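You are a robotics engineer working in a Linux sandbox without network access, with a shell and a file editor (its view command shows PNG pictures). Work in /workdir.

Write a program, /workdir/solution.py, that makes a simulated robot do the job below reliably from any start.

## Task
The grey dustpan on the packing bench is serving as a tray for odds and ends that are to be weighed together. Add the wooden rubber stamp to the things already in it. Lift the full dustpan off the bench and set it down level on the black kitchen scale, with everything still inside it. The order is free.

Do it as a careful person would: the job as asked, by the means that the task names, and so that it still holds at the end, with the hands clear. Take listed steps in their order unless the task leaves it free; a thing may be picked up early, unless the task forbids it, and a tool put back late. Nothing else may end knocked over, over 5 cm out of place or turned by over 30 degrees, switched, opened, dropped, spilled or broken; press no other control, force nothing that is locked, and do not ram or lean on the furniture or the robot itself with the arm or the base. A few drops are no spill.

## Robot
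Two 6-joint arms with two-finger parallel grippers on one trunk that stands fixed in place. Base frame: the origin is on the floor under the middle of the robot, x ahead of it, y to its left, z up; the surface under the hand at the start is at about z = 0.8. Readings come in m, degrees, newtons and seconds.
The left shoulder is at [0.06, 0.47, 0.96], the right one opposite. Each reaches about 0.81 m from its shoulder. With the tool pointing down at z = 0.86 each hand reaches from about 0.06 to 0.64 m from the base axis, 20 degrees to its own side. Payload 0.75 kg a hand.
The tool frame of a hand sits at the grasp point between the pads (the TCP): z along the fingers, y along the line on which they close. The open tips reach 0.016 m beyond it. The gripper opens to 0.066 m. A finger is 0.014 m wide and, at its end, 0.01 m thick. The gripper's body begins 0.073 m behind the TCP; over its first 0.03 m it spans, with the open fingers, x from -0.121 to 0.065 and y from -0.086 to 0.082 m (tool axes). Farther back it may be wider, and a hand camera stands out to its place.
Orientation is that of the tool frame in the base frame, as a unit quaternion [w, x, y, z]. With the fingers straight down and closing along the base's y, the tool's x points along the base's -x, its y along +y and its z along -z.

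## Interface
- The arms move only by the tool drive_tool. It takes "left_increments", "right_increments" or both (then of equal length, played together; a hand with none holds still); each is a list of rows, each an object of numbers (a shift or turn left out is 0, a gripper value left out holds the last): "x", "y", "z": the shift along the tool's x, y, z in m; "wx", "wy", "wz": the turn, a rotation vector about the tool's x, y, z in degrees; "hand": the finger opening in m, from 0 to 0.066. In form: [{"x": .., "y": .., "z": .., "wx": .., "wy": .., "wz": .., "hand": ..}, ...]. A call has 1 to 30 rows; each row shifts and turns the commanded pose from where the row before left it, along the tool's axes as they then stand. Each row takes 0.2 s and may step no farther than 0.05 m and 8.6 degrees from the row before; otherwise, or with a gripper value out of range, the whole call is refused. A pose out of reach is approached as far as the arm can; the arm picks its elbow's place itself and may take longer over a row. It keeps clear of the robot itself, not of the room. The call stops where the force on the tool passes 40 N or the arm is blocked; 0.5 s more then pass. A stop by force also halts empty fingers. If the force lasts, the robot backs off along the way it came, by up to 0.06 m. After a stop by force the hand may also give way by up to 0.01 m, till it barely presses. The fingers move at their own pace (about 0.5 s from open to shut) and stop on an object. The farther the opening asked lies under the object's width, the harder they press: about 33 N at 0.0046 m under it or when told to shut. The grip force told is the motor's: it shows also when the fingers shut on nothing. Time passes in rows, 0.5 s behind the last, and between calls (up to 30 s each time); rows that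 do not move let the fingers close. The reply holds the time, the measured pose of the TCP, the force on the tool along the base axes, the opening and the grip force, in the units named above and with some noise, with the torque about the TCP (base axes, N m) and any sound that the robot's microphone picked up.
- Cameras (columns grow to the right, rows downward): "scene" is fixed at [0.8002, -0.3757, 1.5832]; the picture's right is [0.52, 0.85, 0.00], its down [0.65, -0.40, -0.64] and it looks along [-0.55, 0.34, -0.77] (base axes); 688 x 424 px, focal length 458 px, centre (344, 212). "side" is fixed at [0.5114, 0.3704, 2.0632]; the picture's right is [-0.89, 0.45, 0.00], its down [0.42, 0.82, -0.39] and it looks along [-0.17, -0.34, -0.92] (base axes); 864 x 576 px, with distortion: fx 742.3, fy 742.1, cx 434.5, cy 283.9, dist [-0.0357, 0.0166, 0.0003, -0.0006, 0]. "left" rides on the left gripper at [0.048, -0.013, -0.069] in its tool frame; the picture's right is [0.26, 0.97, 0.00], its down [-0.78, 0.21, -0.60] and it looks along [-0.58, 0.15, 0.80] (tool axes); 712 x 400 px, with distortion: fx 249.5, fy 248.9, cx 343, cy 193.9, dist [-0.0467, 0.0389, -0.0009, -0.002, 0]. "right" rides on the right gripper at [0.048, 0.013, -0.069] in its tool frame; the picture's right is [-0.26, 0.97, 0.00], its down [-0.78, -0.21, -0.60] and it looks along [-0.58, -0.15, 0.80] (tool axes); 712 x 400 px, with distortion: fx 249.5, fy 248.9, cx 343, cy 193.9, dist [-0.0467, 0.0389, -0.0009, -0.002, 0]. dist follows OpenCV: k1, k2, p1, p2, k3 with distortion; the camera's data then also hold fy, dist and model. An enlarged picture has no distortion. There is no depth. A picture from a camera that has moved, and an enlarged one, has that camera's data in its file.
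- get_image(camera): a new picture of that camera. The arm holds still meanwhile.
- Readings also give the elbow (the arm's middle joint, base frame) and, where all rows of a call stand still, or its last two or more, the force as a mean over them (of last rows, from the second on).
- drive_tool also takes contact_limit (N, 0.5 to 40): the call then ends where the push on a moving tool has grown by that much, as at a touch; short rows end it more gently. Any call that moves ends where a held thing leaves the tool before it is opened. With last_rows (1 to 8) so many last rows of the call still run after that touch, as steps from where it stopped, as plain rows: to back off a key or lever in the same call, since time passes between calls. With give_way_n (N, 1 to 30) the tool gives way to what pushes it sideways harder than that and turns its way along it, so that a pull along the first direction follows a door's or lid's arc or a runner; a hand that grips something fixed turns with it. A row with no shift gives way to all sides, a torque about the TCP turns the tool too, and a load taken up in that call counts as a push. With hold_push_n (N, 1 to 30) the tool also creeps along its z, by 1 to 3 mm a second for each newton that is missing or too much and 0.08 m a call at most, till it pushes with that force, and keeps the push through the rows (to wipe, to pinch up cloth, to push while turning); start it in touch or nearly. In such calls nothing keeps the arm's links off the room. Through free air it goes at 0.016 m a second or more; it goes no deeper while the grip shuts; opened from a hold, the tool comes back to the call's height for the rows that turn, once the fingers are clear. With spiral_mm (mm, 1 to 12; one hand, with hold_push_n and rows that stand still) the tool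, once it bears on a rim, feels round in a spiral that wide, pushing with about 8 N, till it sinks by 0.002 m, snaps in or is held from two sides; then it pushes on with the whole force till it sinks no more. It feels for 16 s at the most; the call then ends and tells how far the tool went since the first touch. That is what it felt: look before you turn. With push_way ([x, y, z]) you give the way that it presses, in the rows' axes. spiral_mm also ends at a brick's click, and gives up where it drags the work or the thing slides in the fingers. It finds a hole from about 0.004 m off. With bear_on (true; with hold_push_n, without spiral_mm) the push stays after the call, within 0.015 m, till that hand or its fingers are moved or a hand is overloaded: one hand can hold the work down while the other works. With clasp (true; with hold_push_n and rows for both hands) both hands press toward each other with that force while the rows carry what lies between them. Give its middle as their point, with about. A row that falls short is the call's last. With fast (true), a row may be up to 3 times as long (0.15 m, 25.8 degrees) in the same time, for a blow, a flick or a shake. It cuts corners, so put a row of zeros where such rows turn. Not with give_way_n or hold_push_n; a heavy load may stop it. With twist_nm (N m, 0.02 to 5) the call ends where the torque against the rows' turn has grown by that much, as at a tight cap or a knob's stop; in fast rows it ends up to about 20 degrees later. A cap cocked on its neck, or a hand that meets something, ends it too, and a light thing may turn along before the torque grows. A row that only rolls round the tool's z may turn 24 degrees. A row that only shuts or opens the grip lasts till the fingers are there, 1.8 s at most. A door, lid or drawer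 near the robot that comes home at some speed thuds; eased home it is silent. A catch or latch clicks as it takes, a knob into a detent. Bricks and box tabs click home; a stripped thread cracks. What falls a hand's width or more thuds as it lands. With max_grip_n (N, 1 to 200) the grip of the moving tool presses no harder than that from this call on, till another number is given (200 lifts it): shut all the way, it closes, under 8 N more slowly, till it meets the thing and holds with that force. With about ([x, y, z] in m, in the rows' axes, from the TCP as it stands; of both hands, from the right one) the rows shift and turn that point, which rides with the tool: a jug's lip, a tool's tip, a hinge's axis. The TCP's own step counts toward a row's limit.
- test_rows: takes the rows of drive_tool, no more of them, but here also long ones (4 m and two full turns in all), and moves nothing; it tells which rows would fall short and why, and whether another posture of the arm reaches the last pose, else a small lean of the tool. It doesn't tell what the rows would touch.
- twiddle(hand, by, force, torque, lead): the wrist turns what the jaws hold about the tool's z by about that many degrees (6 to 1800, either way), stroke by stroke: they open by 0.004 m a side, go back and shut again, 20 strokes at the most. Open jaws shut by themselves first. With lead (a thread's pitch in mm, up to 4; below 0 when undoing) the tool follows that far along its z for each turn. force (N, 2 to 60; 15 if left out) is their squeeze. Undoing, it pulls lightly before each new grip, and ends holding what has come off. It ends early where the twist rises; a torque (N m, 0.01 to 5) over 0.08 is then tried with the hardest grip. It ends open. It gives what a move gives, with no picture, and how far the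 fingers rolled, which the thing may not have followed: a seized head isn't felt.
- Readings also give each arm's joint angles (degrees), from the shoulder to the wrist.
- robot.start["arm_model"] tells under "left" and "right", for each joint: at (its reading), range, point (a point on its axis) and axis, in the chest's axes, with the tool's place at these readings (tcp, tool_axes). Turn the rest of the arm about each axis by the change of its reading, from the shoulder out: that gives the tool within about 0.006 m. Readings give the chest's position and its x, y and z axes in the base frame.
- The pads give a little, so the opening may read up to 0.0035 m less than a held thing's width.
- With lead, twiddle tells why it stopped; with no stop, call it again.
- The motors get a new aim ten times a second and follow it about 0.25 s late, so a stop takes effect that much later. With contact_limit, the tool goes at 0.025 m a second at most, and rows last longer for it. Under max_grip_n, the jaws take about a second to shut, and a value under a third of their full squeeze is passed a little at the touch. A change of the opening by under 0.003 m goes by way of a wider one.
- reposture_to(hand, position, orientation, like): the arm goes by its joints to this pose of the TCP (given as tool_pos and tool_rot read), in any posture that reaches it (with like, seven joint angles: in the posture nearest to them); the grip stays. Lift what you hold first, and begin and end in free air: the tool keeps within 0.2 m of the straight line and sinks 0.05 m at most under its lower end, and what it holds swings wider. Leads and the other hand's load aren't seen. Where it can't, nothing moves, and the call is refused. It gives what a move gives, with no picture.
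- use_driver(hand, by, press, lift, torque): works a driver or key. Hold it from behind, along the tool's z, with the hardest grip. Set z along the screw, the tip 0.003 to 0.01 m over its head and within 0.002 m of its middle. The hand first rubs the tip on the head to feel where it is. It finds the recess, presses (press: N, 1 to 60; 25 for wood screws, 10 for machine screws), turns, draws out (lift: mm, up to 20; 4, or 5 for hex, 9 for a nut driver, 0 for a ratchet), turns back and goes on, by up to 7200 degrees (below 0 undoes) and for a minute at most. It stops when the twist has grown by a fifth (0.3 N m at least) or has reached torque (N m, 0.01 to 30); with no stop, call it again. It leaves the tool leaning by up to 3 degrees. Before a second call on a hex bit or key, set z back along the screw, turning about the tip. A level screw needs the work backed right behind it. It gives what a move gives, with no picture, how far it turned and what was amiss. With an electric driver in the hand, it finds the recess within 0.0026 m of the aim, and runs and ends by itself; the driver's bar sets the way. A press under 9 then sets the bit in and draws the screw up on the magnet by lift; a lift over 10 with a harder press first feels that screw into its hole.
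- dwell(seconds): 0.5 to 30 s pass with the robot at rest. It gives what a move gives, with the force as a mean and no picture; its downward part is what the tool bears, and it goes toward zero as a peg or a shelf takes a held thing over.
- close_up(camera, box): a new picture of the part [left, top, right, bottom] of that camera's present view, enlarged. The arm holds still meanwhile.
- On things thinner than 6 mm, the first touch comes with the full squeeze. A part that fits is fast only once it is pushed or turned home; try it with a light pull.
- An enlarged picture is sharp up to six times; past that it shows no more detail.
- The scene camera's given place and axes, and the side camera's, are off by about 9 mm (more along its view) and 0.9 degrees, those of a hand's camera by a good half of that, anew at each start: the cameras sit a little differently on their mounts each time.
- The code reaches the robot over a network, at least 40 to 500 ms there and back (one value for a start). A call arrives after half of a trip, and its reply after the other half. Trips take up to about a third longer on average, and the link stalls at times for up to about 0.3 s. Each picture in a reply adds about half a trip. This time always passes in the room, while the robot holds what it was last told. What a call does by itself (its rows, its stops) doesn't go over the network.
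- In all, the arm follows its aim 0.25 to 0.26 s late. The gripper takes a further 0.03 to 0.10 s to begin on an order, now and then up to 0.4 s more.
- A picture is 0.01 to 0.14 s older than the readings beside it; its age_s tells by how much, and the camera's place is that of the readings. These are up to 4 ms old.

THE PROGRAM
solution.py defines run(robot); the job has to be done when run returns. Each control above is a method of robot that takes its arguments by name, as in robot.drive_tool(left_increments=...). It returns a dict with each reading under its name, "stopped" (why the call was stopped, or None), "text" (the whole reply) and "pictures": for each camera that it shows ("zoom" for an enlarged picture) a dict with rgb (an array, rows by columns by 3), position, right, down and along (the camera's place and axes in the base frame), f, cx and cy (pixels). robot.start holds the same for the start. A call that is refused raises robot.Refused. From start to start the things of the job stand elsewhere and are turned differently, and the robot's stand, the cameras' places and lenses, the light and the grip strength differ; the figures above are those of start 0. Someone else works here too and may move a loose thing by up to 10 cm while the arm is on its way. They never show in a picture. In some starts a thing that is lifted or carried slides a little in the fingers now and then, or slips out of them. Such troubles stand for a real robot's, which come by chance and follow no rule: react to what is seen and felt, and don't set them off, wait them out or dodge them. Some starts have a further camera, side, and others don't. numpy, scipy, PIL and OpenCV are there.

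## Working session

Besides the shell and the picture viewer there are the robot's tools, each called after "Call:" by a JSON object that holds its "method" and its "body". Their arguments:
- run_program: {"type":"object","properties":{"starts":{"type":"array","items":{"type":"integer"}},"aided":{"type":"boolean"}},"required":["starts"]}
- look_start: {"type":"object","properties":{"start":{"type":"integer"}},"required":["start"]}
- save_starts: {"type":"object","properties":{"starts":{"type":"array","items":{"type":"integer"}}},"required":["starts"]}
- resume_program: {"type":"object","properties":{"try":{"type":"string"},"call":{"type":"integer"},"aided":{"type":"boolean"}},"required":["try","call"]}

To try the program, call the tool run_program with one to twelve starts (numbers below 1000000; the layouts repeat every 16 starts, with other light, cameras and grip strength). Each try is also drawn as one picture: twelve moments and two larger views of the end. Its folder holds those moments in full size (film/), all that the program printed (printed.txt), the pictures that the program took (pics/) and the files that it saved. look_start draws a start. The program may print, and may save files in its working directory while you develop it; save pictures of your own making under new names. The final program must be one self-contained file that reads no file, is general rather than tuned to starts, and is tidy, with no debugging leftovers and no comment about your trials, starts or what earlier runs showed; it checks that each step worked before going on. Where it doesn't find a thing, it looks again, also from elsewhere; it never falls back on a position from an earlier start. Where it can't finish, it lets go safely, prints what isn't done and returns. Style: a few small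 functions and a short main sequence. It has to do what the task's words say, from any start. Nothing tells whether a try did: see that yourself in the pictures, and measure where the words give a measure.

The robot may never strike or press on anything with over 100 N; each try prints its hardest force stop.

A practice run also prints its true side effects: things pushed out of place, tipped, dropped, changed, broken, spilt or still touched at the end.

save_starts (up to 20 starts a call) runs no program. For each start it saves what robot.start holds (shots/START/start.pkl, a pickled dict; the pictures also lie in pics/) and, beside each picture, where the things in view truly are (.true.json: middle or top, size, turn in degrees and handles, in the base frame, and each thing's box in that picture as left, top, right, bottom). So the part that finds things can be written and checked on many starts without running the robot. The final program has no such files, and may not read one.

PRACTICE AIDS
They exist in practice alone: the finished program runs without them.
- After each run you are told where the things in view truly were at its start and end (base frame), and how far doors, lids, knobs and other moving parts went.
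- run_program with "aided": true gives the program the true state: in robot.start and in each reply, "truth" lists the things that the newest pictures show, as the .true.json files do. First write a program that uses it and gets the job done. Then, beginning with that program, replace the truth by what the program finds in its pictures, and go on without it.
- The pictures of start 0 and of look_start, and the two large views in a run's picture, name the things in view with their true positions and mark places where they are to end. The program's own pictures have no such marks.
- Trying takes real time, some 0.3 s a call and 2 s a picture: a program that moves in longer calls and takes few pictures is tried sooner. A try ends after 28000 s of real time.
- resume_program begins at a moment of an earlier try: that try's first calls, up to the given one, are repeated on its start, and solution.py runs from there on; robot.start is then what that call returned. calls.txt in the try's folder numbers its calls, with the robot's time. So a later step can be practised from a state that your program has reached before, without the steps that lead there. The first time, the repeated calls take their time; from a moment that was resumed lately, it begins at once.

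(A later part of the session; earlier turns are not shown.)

View /workdir/pics/a.png

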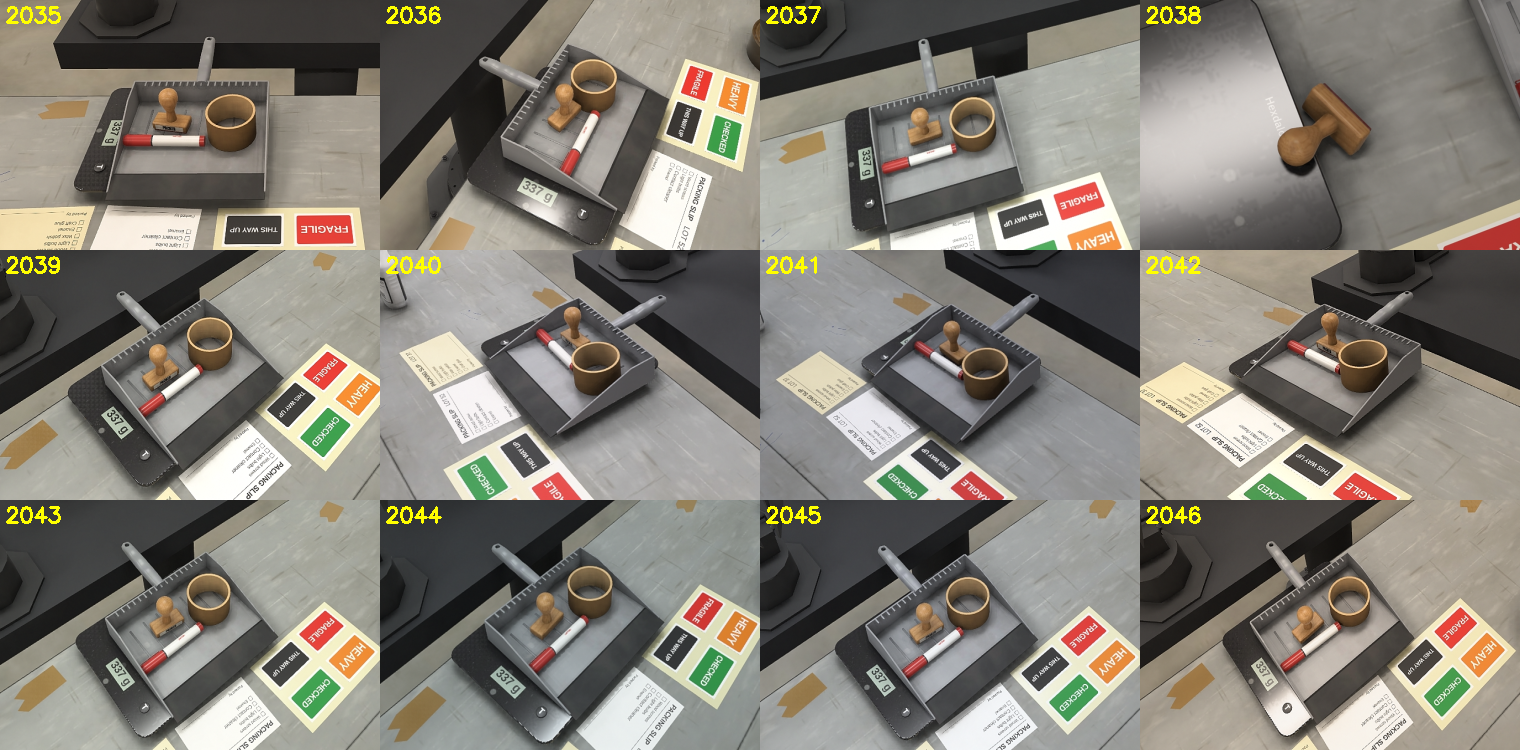

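```bash
cd /workdir; cat src/0_head.py src/1_poses.py src/2_shapes.py src/3_vision.py
```

```text
"""Put the rubber stamp into the dustpan, then set the dustpan down on the kitchen scale.

Things are found by fitting the outlines of simple solid models to the edges in the pictures: roughly
in a fixed camera, and exactly, relative to the fingers, in the camera of the hand that takes them.
Lengths are in metres and angles in degrees; poses are 4 x 4 matrices in the base frame.
"""
import itertools

import cv2
import numpy as np
from numpy.linalg import inv, norm
from scipy import ndimage
from scipy.spatial import ConvexHull
from scipy.spatial.transform import Rotation


class Setback(Exception):
    """A step did not work out; the robot has to look again before it goes on."""


# ---------------------------------------------------------------- poses

def shift(x=0.0, y=0.0, z=0.0):
    pose = np.eye(4)
    pose[:3, 3] = x, y, z
    return pose


def turn(x=0.0, y=0.0, z=0.0):
    """A turn by a rotation vector in degrees."""
    pose = np.eye(4)
    pose[:3, :3] = Rotation.from_rotvec([x, y, z], degrees=True).as_matrix()
    return pose


def placed(position, axes):
    """The pose with this position and the axes of another pose."""
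    pose = axes.copy()
    pose[:3, 3] = position
    return pose


def apply(pose, points):
    return np.asarray(points) @ pose[:3, :3].T + pose[:3, 3]


def nudge(pose, step):
    """Shift (m) and turn (degrees) a pose about its own origin, along the base axes."""
    return placed(pose[:3, 3] + step[:3], turn(*step[3:]) @ pose)


def gap(start, end):
    """The nudge that takes one pose to another."""
    spin = Rotation.from_matrix(end[:3, :3] @ start[:3, :3].T).as_rotvec(degrees=True)
    return np.r_[end[:3, 3] - start[:3, 3], spin]


def yaw(pose):
    return np.degrees(np.arctan2(pose[1, 0], pose[0, 0]))


def tilt(pose):
    return np.degrees(np.arccos(np.clip(pose[2, 2], -1, 1)))


def level(pose, height):
    """The pose upright at this height."""
    return shift(*pose[:2, 3], height) @ turn(z=yaw(pose))


# ---------------------------------------------------------------- shapes made of convex parts

class Part:
    """A convex solid with sample points along its edges. It looks brighter (contrast 1) or darker (-1)
    than what is around it, or either (0); with contrast None it only hides other parts."""

    def __init__(self, corners, contrast=0, spacing=0.008):
        hull = ConvexHull(corners)
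        self.corners, self.planes, self.contrast = hull.points, hull.equations, contrast
        samples = []
        for face, (ends, neighbours) in enumerate(zip(hull.simplices, hull.neighbors)):
            for k, other in enumerate(neighbours):
                if other > face and self.planes[face, :3] @ self.planes[other, :3] < 0.9999:
                    a, b = hull.points[np.delete(ends, k)]
                    n = int(np.ceil(norm(b - a) / spacing))
                    samples += [[*(a + (b - a) * (i + 0.5) / n), *((b - a) / n), face, other] for i in range(n)]
        samples = np.array(samples)
        self.points, self.steps, self.faces = samples[:, :3], samples[:, 3:6], samples[:, 6:].astype(int)

    def rim(self, eye):
        """Points of the outline seen from the eye, and the outward normals of their planes of sight."""
        facing = self.planes @ [*eye, 1] > 0
        on = facing[self.faces[:, 0]] != facing[self.faces[:, 1]]
        normals = np.cross(self.steps[on], self.points[on] - eye)
        outward = self.planes[self.faces[on], :3].sum(axis=1)
        return self.points[on], normals * np.sign((normals * outward).sum(axis=1, keepdims=True))

    def hides(self, eye, points, depth):
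        """Which of the rays from the eye to the points, cut to this share of their length, hit the part."""
        slope = (points - eye) @ self.planes[:, :3].T
        with np.errstate(divide='ignore', invalid='ignore'):
            meet = -(self.planes @ [*eye, 1]) / slope
        enter = np.where(slope < 0, meet, 0).max(axis=1)
        leave = np.where(slope > 0, meet, np.inf).min(axis=1)
        return enter < np.minimum(leave, depth)


def box(xs, ys, zs):
    return [(x, y, z) for x in xs for y in ys for z in zs]


def rounded_box(half_x, half_y, radius, zs):
    angles = np.radians(np.arange(0, 360, 15) + 7.5)
    return [(np.sign(c) * (half_x - radius) + radius * c, np.sign(s) * (half_y - radius) + radius * s, z)
            for c, s in zip(np.cos(angles), np.sin(angles)) for z in zs]


def lathe(profile, sides=24):
    """A body turned about the z axis from (radius, z) pairs."""
    angles = np.linspace(0, 2 * np.pi, sides, endpoint=False)
    return np.array([(r * np.cos(a), r * np.sin(a), z) for r, z in profile for a in angles])


class Shape:
    """Parts in a frame of their own, and the channel of a picture in which their outline shows.
    Where that channel is a colour, only the outer outline of the whole shows."""

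    def __init__(self, parts, channel='light'):
        self.parts, self.channel = parts, channel
        self.corners = np.concatenate([part.corners for part in parts])

    def outline(self, eye):
        """Visible outline points, the normals of their planes of sight, and their contrasts."""
        depth = 0.99 if self.channel == 'light' else np.inf
        rims = [(i, *part.rim(eye)) for i, part in enumerate(self.parts) if part.contrast is not None]
        owner = np.concatenate([[i] * len(points) for i, points, _ in rims]).astype(int)
        points, normals = (np.concatenate([rim[k] for rim in rims]) for k in (1, 2))
        seen = ~np.any([part.hides(eye, points, depth) & (owner != i) for i, part in enumerate(self.parts)], axis=0)
        return points[seen], normals[seen], np.array([self.parts[i].contrast for i in owner[seen]])


def fingers_shape():
    """The ends of the two wide open fingers, in the tool's frame."""
    parts = []
    for side in (-1, 1):
        y = side * WIDE_OPEN / 2
        tip = box((-0.0017, 0.0077), (y, y + side * 0.002), [0.016])
        root = box((-0.0184, 0.0244), [y + side * 0.0048], [-0.03]) + box((-0.0114, 0.0174), [y + side * 0.0219], [-0.03])
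        parts += [Part(tip + root, -1, 0.002), Part(box((-0.03, 0.03), (y, y + side * 0.03), (-0.024, -0.04)), None)]
    return Shape(parts)


def pan_shape():
    """The dustpan. Its origin is under the middle of its floor, with x toward the lip."""
    back, ridge, half, height = -0.0815, 0.0897, 0.1225, 0.045
    lip = box([ridge], (-0.121, 0.121), (0, 0.0105)) + box([0.1335], (-half, half), (0, 0.001))
    walls = [box((back, -0.032), ys, (0, height)) + box([0.1205], ys, (0, 0.0015)) for ys in ((-half, -0.121), (0.121, half))]
    walls.append(box((back, -0.08), (-half, half), (0, height)))
    handle = lathe([(0.0115, 0), (0.0125, 0.044), (0.0125, 0.09), (0.0105, 0.12), (0.004, 0.129)], 12)
    handle = apply(shift(back, 0, 0.042) @ turn(y=-86), handle)
    floor = box((back, ridge), (-half, half), (0, 0.003))
    return Shape([Part(lip, -1), Part(handle), Part(floor, None)] + [Part(wall) for wall in walls])


def scale_shapes():
    """The scale, and its display and tare button alone. The origin is under the middle; they lie toward -y.
    Parts that are listed more than once count for more."""
    display = Part(box((-0.031, 0.031), (-0.119, -0.095), (SCALE_TOP, SCALE_TOP + 0.0005)), 1, 0.004)
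    button = Part(lathe([(0.0095, 0), (0.0095, 0.003)], 16) + [0.078, -0.106, SCALE_TOP], 0, 0.003)
    body = Part(rounded_box(0.12, 0.14, 0.023, (0.006, SCALE_TOP)), -1)
    top = Part(rounded_box(0.119, 0.139, 0.023, (SCALE_TOP - 0.0005, SCALE_TOP)))
    controls = [display] * 2 + [button] * 3
    return Shape([body, top] + controls), Shape(controls)


def stamp_shape():
    """The stamp. Its origin is the middle of its knob. The block's long sides may bear a label."""
    knob = [(KNOB * np.sin(a), KNOB * np.cos(a)) for a in np.radians(np.arange(8, 125, 14))] + [(0.0065, -0.027)]
    neck = [(0.0065, -0.025), (0.009, -0.0445)]
    top = rounded_box(0.0315, 0.0152, 0.0035, (-0.0445, -0.047))
    ends = [apply(shift(x), rounded_box(0.004, 0.0152, 0.0035, (-0.045, -0.0575))) for x in (-0.0275, 0.0275)]
    middle = box((-0.027, 0.027), (-0.0148, 0.0148), (-0.046, -0.061))
    wooden = [lathe(knob, 20), lathe(neck, 12), top, *ends]
    return Shape([Part(corners, 1, 0.003) for corners in wooden] + [Part(middle, None)], 'wood')


BENCH = 0.8
SCALE_TOP = 0.024
PAN_FLOOR = 0.004
KNOB = 0.0165
KNOB_HEIGHT = 0.061
WIDE_OPEN = 0.066
FINGERS, PAN, STAMP, (SCALE, CONTROLS) = fingers_shape(), pan_shape(), stamp_shape(), scale_shapes()


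# ---------------------------------------------------------------- finding shapes in pictures

class View:
    """An undistorted picture with its camera's pose (x right, y down, z along)."""

    def __init__(self, picture):
        self.focal = np.array([picture['f'], picture.get('fy', picture['f'])])
        self.centre = np.array([picture['cx'], picture['cy']])
        self.pose = shift(*picture['position'])
        axes = np.c_[picture['right'], picture['down'], picture['along']]
        self.pose[:3, :3] = Rotation.from_matrix(axes).as_matrix()
        rgb = np.asarray(picture['rgb'], np.uint8)
        self.usable = np.ones(rgb.shape[:2], np.uint8)
        if picture.get('dist') is not None:
            lens = np.array([[self.focal[0], 0, self.centre[0]], [0, self.focal[1], self.centre[1]], [0, 0, 1]])
            rgb, self.usable = (cv2.undistort(im, lens, np.array(picture['dist'], float)) for im in (rgb, self.usable))
        self.usable = cv2.erode(self.usable, np.ones((7, 7), np.uint8), borderValue=0)
        self.rgb = rgb
        self.channels = colour_channels(rgb)

    def project(self, points):
        local = apply(inv(self.pose), points)
        return self.centre + self.focal * local[..., :2] / np.maximum(local[..., 2:], 1e-3)

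    def shows(self, pixels):
        return sample(self.usable, pixels, cv2.INTER_NEAREST) > 0

    def cover(self, pixels):
        """Leave out the part of the picture that these pixels span."""
        cv2.fillConvexPoly(self.usable, cv2.convexHull(np.clip(pixels, -2e4, 2e4).astype(np.int32)), 0)

    def outline(self, shape, pose):
        """A shape's outline in this picture: points (base frame), pixels, pixel normals, contrasts, weights."""
        points, normals, contrast = shape.outline(apply(inv(pose), self.pose[:3, 3]))
        points = apply(pose, points)
        pixels = self.project(points)
        normals = (normals @ pose[:3, :3].T @ self.pose[:3, :3])[:, :2]
        size = norm(normals, axis=1)
        weights = size / np.maximum(norm(points - self.pose[:3, 3], axis=1), 0.02)
        shown = self.shows(pixels) & (size > 0)
        return points[shown], pixels[shown], normals[shown] / size[shown, None], contrast[shown], weights[shown] / weights.sum()


def sample(image, pixels, mode=cv2.INTER_LINEAR):
    grid = np.clip(pixels, -1e4, 1e4).astype(np.float32).reshape(len(pixels), -1, 2)
    return cv2.remap(image, grid, None, mode).reshape(pixels.shape[:-1])


def colour_channels(rgb):
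    """Brightness and the likeness to the stamp's wood, scaled so that a clear edge is a step of about one."""
    logs = np.log(cv2.GaussianBlur(rgb.astype(np.float32), (0, 0), 0.7) + 12)
    warm, green = logs[..., 0] - logs[..., 2], logs[..., 1] - (logs[..., 0] + logs[..., 2]) / 2
    grey = (np.abs(warm) < 0.35) & (logs[..., 1] > 4.3)
    warm, green = warm - np.median(warm[grey]), green - np.median(green[grey])
    wood = np.interp(warm, (0, 0.6, 0.85, 1.05), (0, 1, 1, 0)) * np.clip(2 - np.abs(green - 0.03) / 0.09, 0, 1)
    return {'light': logs.mean(axis=2) / 0.15, 'wood': 2 * wood.astype(np.float32)}


def edge_strength(view, shape, pixels, normals, contrast, offsets):
    """How much the picture looks like the shape's edge at these offsets along each normal, from 0 to 1."""
    image = view.channels[shape.channel]
    spots = pixels[:, None] + normals[:, None] * offsets[:, None]
    across, along = normals[:, None] * 1.0, normals[:, None, ::-1] * [1.0, -1.0]
    step = sum(sample(image, spots - across + k * along) - sample(image, spots + across + k * along) for k in (-1.5, 0, 1.5)) / 3
    side = sample(image, spots + along) - sample(image, spots - along)
    step = np.where(contrast[:, None] == 0, np.abs(step), step * contrast[:, None])
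    step = np.maximum(step - np.abs(side), 0) * view.shows(spots)
    return step / (step + 0.35)


def match(view, shape, pose, least=0.5):
    """The share of the shape's outline that lies on edges of the picture: of what is in view, but of so much at least."""
    _, pixels, normals, contrast, weights = view.outline(shape, pose)
    if weights.sum() < 0.15:
        return 0.0
    strength = edge_strength(view, shape, pixels, normals, contrast, np.array([-1.0, 0.0, 1.0])).max(axis=1)
    return float(strength @ weights / max(weights.sum(), least))


def refine(view, shape, pose, spread, reaches=(12, 8, 5, 3, 2), prior=None):
    """Pull a pose onto the edges in the picture. It stays near the prior within about the spread (a nudge)."""
    prior = pose if prior is None else prior
    for reach in reaches:
        points, pixels, normals, contrast, weights = view.outline(shape, pose)
        if len(points) < 12:
            break
        offsets = np.arange(-reach - 1, reach + 1.1, 0.5)
        strength = edge_strength(view, shape, pixels, normals, contrast, offsets)
        peak = (strength >= np.roll(strength, 1, 1)) & (strength >= np.roll(strength, -1, 1))
        strength = strength ** 2 * peak
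        arms = points - pose[:3, 3]
        motions = [np.broadcast_to(axis, arms.shape) for axis in np.eye(3)] + [np.cross(np.radians(axis), arms) for axis in np.eye(3)]
        slopes = np.stack([((view.project(points + 1e-4 * m) - pixels) * normals).sum(axis=1) / 1e-4 for m in motions], axis=1)
        trust = 40 * weights / weights.sum()
        step = np.zeros(6)
        for width in reach * np.array([0.6, 0.5, 0.4, 0.35, 0.3, 0.3]) + 0.3:
            votes = strength * np.exp(-0.5 * ((offsets - (slopes @ step)[:, None]) / width) ** 2)
            total = votes.sum(axis=1)
            weighted = slopes.T * trust * total / (total + 0.15) / width ** 2
            stiffness = 1 / np.asarray(spread) ** 2
            step = np.linalg.solve(weighted @ slopes + np.diag(stiffness),
                                   weighted @ (votes @ offsets / (total + 1e-9)) + stiffness * gap(pose, prior))
        pose = nudge(pose, step)
    return pose


def edge_maps(view, channel, blur):
    """For twelve directions, how near each pixel is to an edge that gets darker in that direction."""
    image = view.channels[channel]
    slope_x, slope_y = (cv2.Sobel(image, cv2.CV_32F, *order) / 4 * view.usable for order in ((1, 0), (0, 1)))
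    size = np.hypot(slope_x, slope_y) + 1e-6
    maps = []
    for angle in np.radians(np.arange(0, 360, 30)):
        fit = np.clip(-(slope_x * np.cos(angle) + slope_y * np.sin(angle)) / size, 0, 1) ** 8 * size ** 2 / (size ** 2 + 0.15)
        fit = cv2.blur(fit.astype(np.float32), (3, 3))
        maps.append(cv2.GaussianBlur(cv2.dilate(fit, np.ones((blur | 1,) * 2, np.uint8)), (0, 0), blur / 2))
    signed = np.array(maps)
    either = np.maximum(signed, np.roll(signed, 6, axis=0))
    return np.concatenate([signed - 0.5 * signed.mean(axis=0), either - 0.5 * either.mean(axis=0)])


def search(view, shape, guesses, spread, tries=3000, keep=8, blur=5, least=0.5):
    """The best pose within the spread (a nudge) of any of the guesses, and its match."""
    maps = edge_maps(view, shape.channel, blur)
    random = np.random.default_rng(0)
    spread = np.asarray(spread, float)
    found = []
    for guess in guesses:
        points, _, normals, contrast, weights = view.outline(shape, guess)
        if weights.sum() < 0.15:
            continue
        pick = np.searchsorted(np.cumsum(weights), (np.arange(80) + 0.5) / 80 * weights.sum())
        angle = np.degrees(np.arctan2(normals[pick, 1], normals[pick, 0])) + 180 * (contrast[pick] < 0)
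        layer = np.round(angle / 30).astype(int) % 12 + 12 * (contrast[pick] == 0)
        steps = random.uniform(-1, 1, (tries, 6)) * spread
        for narrow in (0.25, 0.12, 0):
            turns = Rotation.from_rotvec(steps[:, 3:], degrees=True).as_matrix()
            pixels = view.project((points[pick] - guess[:3, 3]) @ turns.transpose(0, 2, 1) + guess[:3, 3] + steps[:, None, :3])
            columns, rows = np.clip(np.round(pixels), 0, [maps.shape[2] - 1, maps.shape[1] - 1]).astype(int).transpose(2, 0, 1)
            scores = (maps[layer, rows, columns] * view.usable[rows, columns]).mean(axis=1) * min(1, weights.sum() / least)
            best = steps[np.argsort(-scores)[:max(4, tries // 100)]]
            steps = np.clip(np.concatenate([best, np.repeat(best, 30, axis=0)]), -spread, spread)
            steps[len(best):] += random.normal(size=(30 * len(best), 6)) * spread * narrow
        found += [(scores.max(), nudge(guess, best[0]), guess)]
    found.sort(key=lambda entry: -entry[0])
    poses = [refine(view, shape, pose, spread + 1e-5, (1.5 * blur, blur, 3, 2, 2), guess) for _, pose, guess in found[:keep]]
    return max(((pose, match(view, shape, pose, least)) for pose in poses), key=lambda entry: entry[1], default=(None, 0.0))
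```

```bash
cd /workdir; cat src/4_chain.py src/5_arm.py src/6_find.py
```

```text
# ---------------------------------------------------------------- the arms

class Chain:
    """An arm's kinematics, from the robot's own description of it."""

    def __init__(self, start, side):
        model = start['arm_model'][side]
        chest = shift(*start['chest position'])
        chest[:3, :3] = np.array(start['chest axes']).T
        self.used = [i for i, (low, high) in enumerate(model['range']) if high > low]
        self.at, self.limits, axes, points = (np.array(model[key], float)[self.used] for key in ('at', 'range', 'axis', 'point'))
        self.axes = axes @ chest[:3, :3].T / norm(axes, axis=1, keepdims=True)
        self.points = apply(chest, points)
        self.tool = shift(*model['tcp'])
        self.tool[:3, :3] = Rotation.from_matrix(np.array(model['tool_axes']).T).as_matrix()
        self.tool = chest @ self.tool

    def forward(self, joints):
        """The tool's pose, and its nudge for one degree of each joint."""
        pose, axes, points = np.eye(4), [], []
        for axis, point, angle in zip(self.axes, self.points, joints - self.at):
            axes.append(pose[:3, :3] @ axis)
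            points.append(apply(pose, point))
            pose = pose @ shift(*point) @ turn(*axis * angle) @ shift(*-point)
        pose = pose @ self.tool
        return pose, np.c_[np.cross(np.radians(axes), pose[:3, 3] - points), axes].T

    def solve(self, pose, joints):
        """The joint angles for a pose, found from those given; None if it is out of reach."""
        for _ in range(30):
            reached, slopes = self.forward(joints)
            miss = gap(reached, pose)
            if norm(miss[:3]) < 2e-4 and norm(miss[3:]) < 0.05:
                return joints
            step = np.linalg.lstsq(slopes, miss, rcond=None)[0]
            joints = np.clip(joints + step * min(1, 25 / np.abs(step).max()), *self.limits.T)
        return None


DOWN = turn(y=180)
STAND_OFF = 0.09
BLOCKED = 15  # newtons; more than the joints' friction makes up
HAND_BODY = np.array(box(np.linspace(-0.121, 0.065, 7), np.linspace(-0.086, 0.086, 7), [-0.073]))
OPEN_FINGERS = np.array(box([0], (-0.04, 0.04), [0.016]) + box((-0.015, 0.015), (-0.055, 0.055), [-0.03]))


class Arm:
    """One arm with its gripper and its hand camera."""

    def __init__(self, robot, side):
        self.robot, self.side, self.reply, self.shut = robot, side, robot.start, False
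        self.chain = chain = Chain(robot.start, side)
        self.shoulder, self.wrist = chain.points[1], apply(inv(chain.tool), chain.points[4])
        self.length = norm(np.diff(chain.points[[1, 2, 4]], axis=0), axis=1).sum()
        self.brightest = robot.start['pictures'][side]['rgb']
        self.mount = inv(self.pose()) @ View(robot.start['pictures'][side]).pose
        self.rest = shift(0.24, self.shoulder[1], BENCH + 0.33) @ turn(y=-30) @ DOWN
        self.rest_joints = chain.solve(self.rest, chain.at)

    def pose(self):
        w, x, y, z = self.reply[self.side + '_tool_rot']
        pose = shift(*self.reply[self.side + '_tool_pos'])
        pose[:3, :3] = Rotation.from_quat([x, y, z, w]).as_matrix()
        return pose

    def opening(self):
        return self.reply[self.side + '_gripper_width']

    def holds(self):
        return self.shut and self.opening() > 0.0015

    def links(self):
        """Points that enclose the upper arm, the forearm and the hand, as they stand."""
        joints = self.shoulder, self.reply[self.side + '_elbow'], apply(self.pose(), self.wrist)
        upper, middle, lower = (np.add(joint, box(*[(-0.05, 0.05)] * 3)) for joint in joints)
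        return np.r_[upper, middle], np.r_[middle, lower], np.r_[lower, apply(self.pose(), np.r_[HAND_BODY, OPEN_FINGERS])]

    def twist(self, pose):
        """By how much the hand is turned away from the arm's own direction."""
        outward = pose[:2, 3] - self.shoulder[:2]
        return np.degrees(np.arccos(np.clip(-pose[:2, 0] @ outward / norm(pose[:2, 0]) / norm(outward), -1, 1)))

    def slack(self, pose):
        """How much farther than to this pose the arm could stretch."""
        return self.length - norm(apply(pose, self.wrist) - self.shoulder)

    def reaches(self, poses, slack=0.022):
        """Whether the arm gets to these poses in turn, neither stretched out nor near a joint's limit."""
        if min(map(self.slack, poses)) < slack:
            return False
        joints = self.rest_joints
        for pose in poses:
            joints = self.chain.solve(pose, joints) if self.twist(pose) < 100 else None
            if joints is None or np.abs(joints[:, None] - self.chain.limits).min() < 10:
                return False
        return True

    def drive(self, rows, **options):
        for first in range(0, len(rows), 30):
            self.reply = self.robot.drive_tool(**{self.side + '_increments': rows[first:first + 30]}, **options)
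            if self.reply['stopped']:
                raise Setback(f"the {self.side} arm was stopped: {self.reply['stopped']}")

    def glide(self, target, pace=0.03):
        """One straight move toward a pose, by about this far a row."""
        pose = self.pose()
        whole = gap(pose, target)
        count = int(max(norm(whole[:3]) / pace, norm(whole[3:]) / (200 * pace))) + 1
        rows = []
        for _ in range(count):
            step = gap(np.eye(4), inv(pose) @ nudge(pose, whole / count))
            rows.append(dict(zip(('x', 'y', 'z', 'wx', 'wy', 'wz'), step.tolist())))
            pose = nudge(pose, whole / count)
        self.drive(rows)

    def move(self, target, pace=0.03, tolerance=0.005):
        """Go to a pose, and make up for what the soft joints leave of the way. Where the hand bears on something, ease off."""
        for _ in range(7):
            self.glide(target, pace)
            if self.reply[self.side + '_force'][2] > BLOCKED:
                self.glide(shift(z=0.008) @ self.pose(), pace)
                return
            miss = gap(self.pose(), target)
            if norm(miss[:3]) < tolerance and norm(miss[3:]) < 300 * tolerance:
                return

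    def grip(self, opening):
        self.shut = self.shut or opening == 0
        self.drive([{'hand': opening}])
        self.shut = opening == 0

    def touch_down(self, push):
        """Sink straight down until what is held bears with so many newtons on what is under it."""
        for _ in range(5):
            height = self.pose()[2, 3]
            self.drive([{}] * 20, hold_push_n=push, push_way=(-self.pose()[2, :3]).tolist())
            if height - self.pose()[2, 3] < 0.004:
                return

    def travel(self, target):
        """Go to a pose by way of the free air over the bench, leaving and arriving along the fingers."""
        here = self.pose()
        height = max(BENCH + 0.17, min(here[2, 3], target[2, 3]))
        for pose in (here, target):
            if pose[2, 3] < height - 0.02:
                self.glide(pose @ shift(z=(height - pose[2, 3]) / min(pose[2, 2], -0.5)), 0.02)
        self.move(target, tolerance=0.008)

    def park(self):
        if norm(gap(self.pose(), self.rest)[:3]) > 0.03:
            self.travel(self.rest)

    def look(self):
        """A picture of the wide open hand's camera, placed by where the fingers appear, and with them left out.
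        The black fingers show best in the brightest of all such pictures so far."""
        picture = self.robot.get_image(camera=self.side)['pictures'][self.side]
        self.brightest = np.maximum(self.brightest, picture['rgb'])
        view = View(picture)
        tool = view.pose @ inv(self.mount)
        seen, quality = search(View({**picture, 'rgb': self.brightest}), FINGERS, [tool] * 6, spread(0.012, 0.012, 0.7, 0.7), blur=7)
        if quality > 0.6:
            view.pose = tool @ inv(seen) @ view.pose
        corners = np.array([(0.010, 0.031, 0.018), (-0.004, 0.031, 0.018), (0.019, 0.061, -0.03), (-0.02, 0.036, -0.03)])
        for side in (-1, 1):
            tips, roots = view.project(apply(tool, corners * [1, side, 1])).reshape(2, 2, 2)
            view.cover(np.r_[tips, tips + 20 * (roots - tips)])
        return view


# ---------------------------------------------------------------- finding the things on the bench

WORK_AREA = np.array(box((0.2, 0.62), (-0.56, 0.42), (BENCH, BENCH + 0.08)))
FOUND = 0.5
GLIMPSED = 0.15  # the match of a stamp between the fingers


def spread(sideways, up, lean, spin):
    return np.array([sideways, sideways, up, lean, lean, spin])


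def close_view(robot, camera, points):
    """An enlarged picture of a fixed camera that takes in these points."""
    whole = View(robot.start['pictures'][camera])
    size = np.array(whole.usable.shape[::-1])
    pixels = whole.project(points)
    low = np.clip(pixels.min(axis=0), 0, size - 60)
    high = np.clip(pixels.max(axis=0), low + 60, size)
    return View(robot.close_up(camera=camera, box=[int(v) for v in (*low, *high)])['pictures']['zoom'])


def along_ray(view, point, height):
    """The point at this height on the camera's line of sight through the given one."""
    eye = view.pose[:3, 3]
    return eye + (point - eye) * (height - eye[2]) / (point[2] - eye[2])


def at_rest(view, pose, like):
    """A fitted pose with the height and lean of a thing that rests: a picture tells little of how far off it is."""
    return placed(along_ray(view, pose[:3, 3], like[2, 3]), turn(z=gap(like, pose)[5]) @ like)


def misjudged(view, pose, error):
    """A pose with an error (a nudge) in height and lean added to it, on the same line of sight."""
    return placed(along_ray(view, pose[:3, 3], pose[2, 3] + error[2]), nudge(pose, error))


def bench_grid(yaws):
    return [shift(x, y, BENCH) @ turn(z=a) for x in (0.32, 0.42, 0.52) for y in np.arange(-0.4, 0.31, 0.1) for a in yaws]


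def find_scale(view, lean):
    """The scale's pose. Its outline doesn't tell at which end the button is; the controls have to show."""
    pose, quality = search(view, SCALE, bench_grid(range(0, 180, 30)), spread(0.05, 0.01 * lean, 0.6 * lean, 15), tries=1000)
    if pose is not None:
        pose, quality = search(view, SCALE, [pose, pose @ turn(z=180)] * 2, spread(0.012, 0.008 * lean, 0.5 * lean, 2), tries=1000)
    if quality > FOUND and match(view, CONTROLS, pose) > max(0.45, 0.15 + match(view, CONTROLS, pose @ turn(z=180))):
        yield at_rest(view, pose, shift(z=BENCH) @ turn(z=yaw(pose)))


def find_pan(view, lean):
    pose, quality = search(view, PAN, bench_grid((-30, 0, 30)), spread(0.05, 0.012, 1.5 * lean, 15), tries=1500)
    if pose is not None:
        pose, quality = search(view, PAN, [pose] * 4, spread(0.02, 0.015, 8, 8))
    if quality > FOUND:
        yield at_rest(view, pose, shift(z=BENCH) @ turn(z=yaw(pose)))


def wooden_spots(view, cell=0.04):
    """Places on the bench where something of the stamp's colour shows."""
    rows, columns = np.nonzero((view.channels['wood'] > 1) & (view.usable > 0))
    rays = np.c_[(np.c_[columns, rows] - view.centre) / view.focal, np.ones(len(rows))] @ view.pose[:3, :3].T
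    depths = (BENCH + 0.03 - view.pose[2, 3]) / np.minimum(rays[:, 2], -0.1)
    spots = view.pose[:3, 3] + rays * depths[:, None]
    areas = (depths / view.focal[0]) ** 2 * np.all((spots > WORK_AREA[0]) & (spots < WORK_AREA[-1]), axis=1)
    owner = np.unique(np.floor(spots[:, :2] / cell), axis=0, return_inverse=True)[1].ravel()
    return [spots[owner == i].mean(axis=0) for i in np.nonzero(np.bincount(owner, areas) > 2.5e-4)[0]]


def find_stamp(view, lean):
    """An upright stamp may look like one that lies away from the eye, on a long side or on an end.
    Both poses are given, the upright one first unless it fits clearly worse."""
    upright = [shift(z=KNOB_HEIGHT) @ turn(z=a) for a in range(0, 180, 30)]
    lying = [shift(z=height) @ turn(z=a) @ fallen @ shift(z=0.03)
             for height, fallen in ((KNOB, turn(x=90)), (0.024, turn(y=105))) for a in range(0, 360, 30)]
    spots, found = wooden_spots(view), []
    for favour, ways in ((0.07, upright), (0, lying)):
        guesses = [shift(*spot[:2], BENCH) @ way for spot in spots for way in ways]
        pose, quality = search(view, STAMP, guesses, spread(0.025, 0.01, 2 + 2 * lean, 15), tries=500, keep=12, blur=3, least=1)
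        if quality > FOUND:
            found.append((quality + favour, at_rest(view, pose, min(guesses, key=lambda guess: norm(gap(guess, pose)[3:])))))
    return [pose for _, pose in sorted(found, key=lambda entry: -entry[0])]


class Thing:
    """Where a thing is, by how much each fixed camera misjudges its height and lean, and where a hand didn't find it."""

    def __init__(self, name, shape, finder, most_turn):
        self.name, self.shape, self.finder, self.most_turn = name, shape, finder, most_turn
        self.pose, self.errors, self.missed, self.doubted = None, {}, [], False

    def misses(self, pose):
        return sum(norm(gap(pose, missed)[:3]) < 0.02 for missed in self.missed)

    def may_have(self, pose):
        """Whether a pose is neither one where the thing was missed again and again, nor turned more than a push would turn it."""
        return self.misses(pose) < 3 and (self.pose is None or abs(gap(self.pose, pose)[5]) <= self.most_turn)

    def seen_in(self, view, lean):
        """The likeliest pose in a picture whose camera may lean off by about so many degrees, or None."""
        return min(filter(self.may_have, self.finder(view, lean)), key=self.misses, default=None)


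class Lookout:
    """Keeps track of the things, as far as it can with one camera, the first in its list, so that their poses agree."""

    def __init__(self, robot, arms):
        self.robot, self.arms = robot, arms
        self.cameras = [camera for camera in ('scene', 'side') if camera in robot.start['pictures']]
        self.pan, self.scale = Thing('dustpan', PAN, find_pan, 60), Thing('scale', SCALE, find_scale, 60)
        self.stamp = Thing('stamp', STAMP, find_stamp, 180)
        self.first_load, self.stamp_spot, self.stamp_taken = None, None, False

    def view_of(self, thing, camera=None, margin=0.05):
        """An enlarged picture of a thing. The edges of the pan and of the dark arms must not be taken for the scale's."""
        camera = camera or self.cameras[0]
        points = apply(thing.pose, thing.shape.corners)[:, None] + box(*[(-margin, margin)] * 3)
        view = close_view(self.robot, camera, points.reshape(-1, 3))
        if thing is self.scale:
            hiding = [] if self.pan.pose is None else [apply(self.pan.pose, PAN.corners)]
            hiding += [link for arm in self.arms for link in arm.links() if camera in thing.errors]
            for corners in hiding:
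                view.cover(view.project(corners))
        return view

    def follow(self, thing, camera=None, resting=True, needed=FOUND):
        """Look for a thing around where it should be, and tell whether it shows; right there, with the match needed.
        The farther off a pose is, the better it has to fit. A hidden thing keeps its pose while nothing speaks against it."""
        camera = camera or self.cameras[0]
        view, error = self.view_of(thing, camera), thing.errors.get(camera)
        guess = thing.pose if error is None else misjudged(view, thing.pose, error)
        shown, fit = view.outline(thing.shape, guess)[-1].sum(), match(view, thing.shape, guess)
        share = min(1, 2 * shown)
        if error is not None and (shown < 0.25 or shown < 0.65 and fit > 0.6 * share * needed):
            return True
        guesses = [guess if resting else shift(z=-drop) @ guess for drop in (0, 0, 0, 0.02, 0.04)]
        seen, quality = search(view, thing.shape, guesses, spread(0.035, 0.015, 2 if resting else 6, 10))
        if error is not None:
            near = search(view, thing.shape, [guess] * 2, spread(0.012, 0.002 if resting else 0.006, 0.7, 3), tries=1000)
            seen, quality = near if near[1] > quality - 0.04 else (seen, quality)
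            seen = guess if resting and fit > 0.9 * quality else seen
        if seen is None or quality <= share * (needed if norm(gap(guess, seen)[:3]) < 0.025 else FOUND):
            return False
        if resting or error is None:
            thing.pose = at_rest(view, seen, thing.pose)
            thing.errors.setdefault(camera, gap(thing.pose, seen) * [0, 0, 1, 1, 1, 0])
        else:
            thing.pose = misjudged(view, seen, -error)
        return True

    def spot(self, thing, camera):
        """Look for a thing all over the bench, and tell whether it shows. What looks like it has to bear a closer look."""
        view, before = close_view(self.robot, camera, WORK_AREA), thing.pose
        for _ in range(3):
            thing.pose = thing.seen_in(view, 1)
            if thing.pose is None:
                break
            if self.follow(thing, camera):
                return True
            view.cover(view.project(apply(thing.pose, thing.shape.corners)))
        thing.pose = before
        return False

    def locate(self, thing):
        return thing.pose is not None and self.follow(thing) or self.spot(thing, self.cameras[0])

    def find(self, thing):
        """Look for a thing from one place after another, with the fixed cameras and then the hands'; tell whether it shows."""
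        if self.locate(thing) or any(self.spot(thing, camera) for camera in self.cameras[1:]):
            return True
        for x, y, arm in itertools.product((0.3, 0.4), (0.28, 0.08), self.arms):
            arm.grip(WIDE_OPEN)
            arm.travel(shift(x, np.copysign(y, arm.shoulder[1]), BENCH + 0.28) @ DOWN)
            thing.pose = thing.seen_in(arm.look(), 5)
            arm.park()
            if thing.pose is not None:
                return True
        return False

    def settle_pan(self):
        """Mend the pan's pose by what it rests on: the bench, the scale, or both, when it leans on the scale's edge."""
        view = View(self.robot.start['pictures'][self.cameras[0]])
        low, half, high = (at_rest(view, self.pan.pose, level(self.pan.pose, BENCH + k * SCALE_TOP)) for k in (0, 0.5, 1))
        apart = abs((inv(self.scale.pose) @ low)[1, 3])
        self.pan.pose = low if apart > 0.28 else half if apart > 0.13 else high
        if self.pan.pose is not half:
            self.pan.errors.clear()
        self.follow(self.pan, resting=False)

    def check_unmoved(self, thing, seen):
        """Give up a grasp if the thing is no longer where it was. Where the fixed camera can't tell, the pose seen from
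        the hand counts; as that may be off by as much, no grasp is given up twice in a row."""
        before = thing.pose
        now = thing.pose if self.follow(thing) else seen
        thing.doubted = norm(gap(before, now)[:2]) > 0.02 and not thing.doubted
        if thing.doubted:
            raise Setback(f'the {thing.name} seems to have been moved')

    def survey(self):
        """With the arms out of the way, find all three things."""
        for arm in self.arms:
            arm.park()
        for _ in range(len(self.cameras)):
            if self.locate(self.pan) and self.locate(self.scale):
                break
            self.cameras.append(self.cameras.pop(0))
        else:
            for thing in (self.pan, self.scale):
                if not self.find(thing):
                    raise Setback(f'the {thing.name} is nowhere to be seen')
        self.settle_pan()
        if self.first_load is None:
            self.first_load = self.load_colours()
        self.trace_stamp()

    def trace_stamp(self):
        """Find the stamp, first where it was put. There less of its outline has to show, as it may adjoin things of its colour.
        Once it has been taken off the bench, out of the pan's way, it may stay hidden; then it has no pose."""
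        self.stamp.pose = None if self.stamp_spot is None else self.pan.pose @ self.stamp_spot
        if self.stamp.pose is not None and self.follow(self.stamp, needed=0.4) or self.find(self.stamp):
            self.stamp_spot = inv(self.pan.pose) @ self.stamp.pose if self.stamp_in_pan() else None
            self.stamp_taken = self.stamp_in_pan()
        elif not self.stamp_taken:
            raise Setback('the stamp is nowhere to be seen')

    def stamp_in_pan(self):
        x, y, _ = apply(inv(self.pan.pose) @ self.stamp.pose, [0, 0, -0.04])
        return abs(x) < 0.085 and abs(y) < 0.12

    def pan_on_scale(self):
        miss = gap(WEIGHING_PLACE, inv(self.scale.pose) @ self.pan.pose)
        return abs(miss[0]) < 0.025 and -0.012 < miss[1] < 0.02 and abs(miss[5]) < 10

    def load_is_whole(self):
        """Whether each colour that the pan held at first is still in it. The walls hide more or less of each."""
        return np.all(self.load_colours() > self.first_load / 4 - 1e-4)

    def load_colours(self, cell=0.002):
        """How much of the pan's floor is covered by things of each strong hue, in square metres."""
        floor = pan_floor((-0.078, 0.088), (-0.12, 0.12), cell)
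        colours = sample_colours(self.view_of(self.pan), apply(self.pan.pose, floor))
        hue, saturation, _ = cv2.cvtColor(colours / np.median(colours, axis=(0, 1)), cv2.COLOR_RGB2HSV).reshape(-1, 3).T
        return np.bincount(np.round(hue[saturation > 0.4] / 30).astype(int) % 12, minlength=12) * cell ** 2


def pan_floor(xs, ys, cell):
    return np.stack(np.meshgrid(np.arange(*xs, cell), np.arange(*ys, cell), PAN_FLOOR + 0.004), axis=-1)[:, :, 0]


def sample_colours(view, points):
    pixels = view.project(points)
    return np.stack([sample(view.rgb[..., i].astype(np.float32), pixels) for i in range(3)], axis=-1)
```

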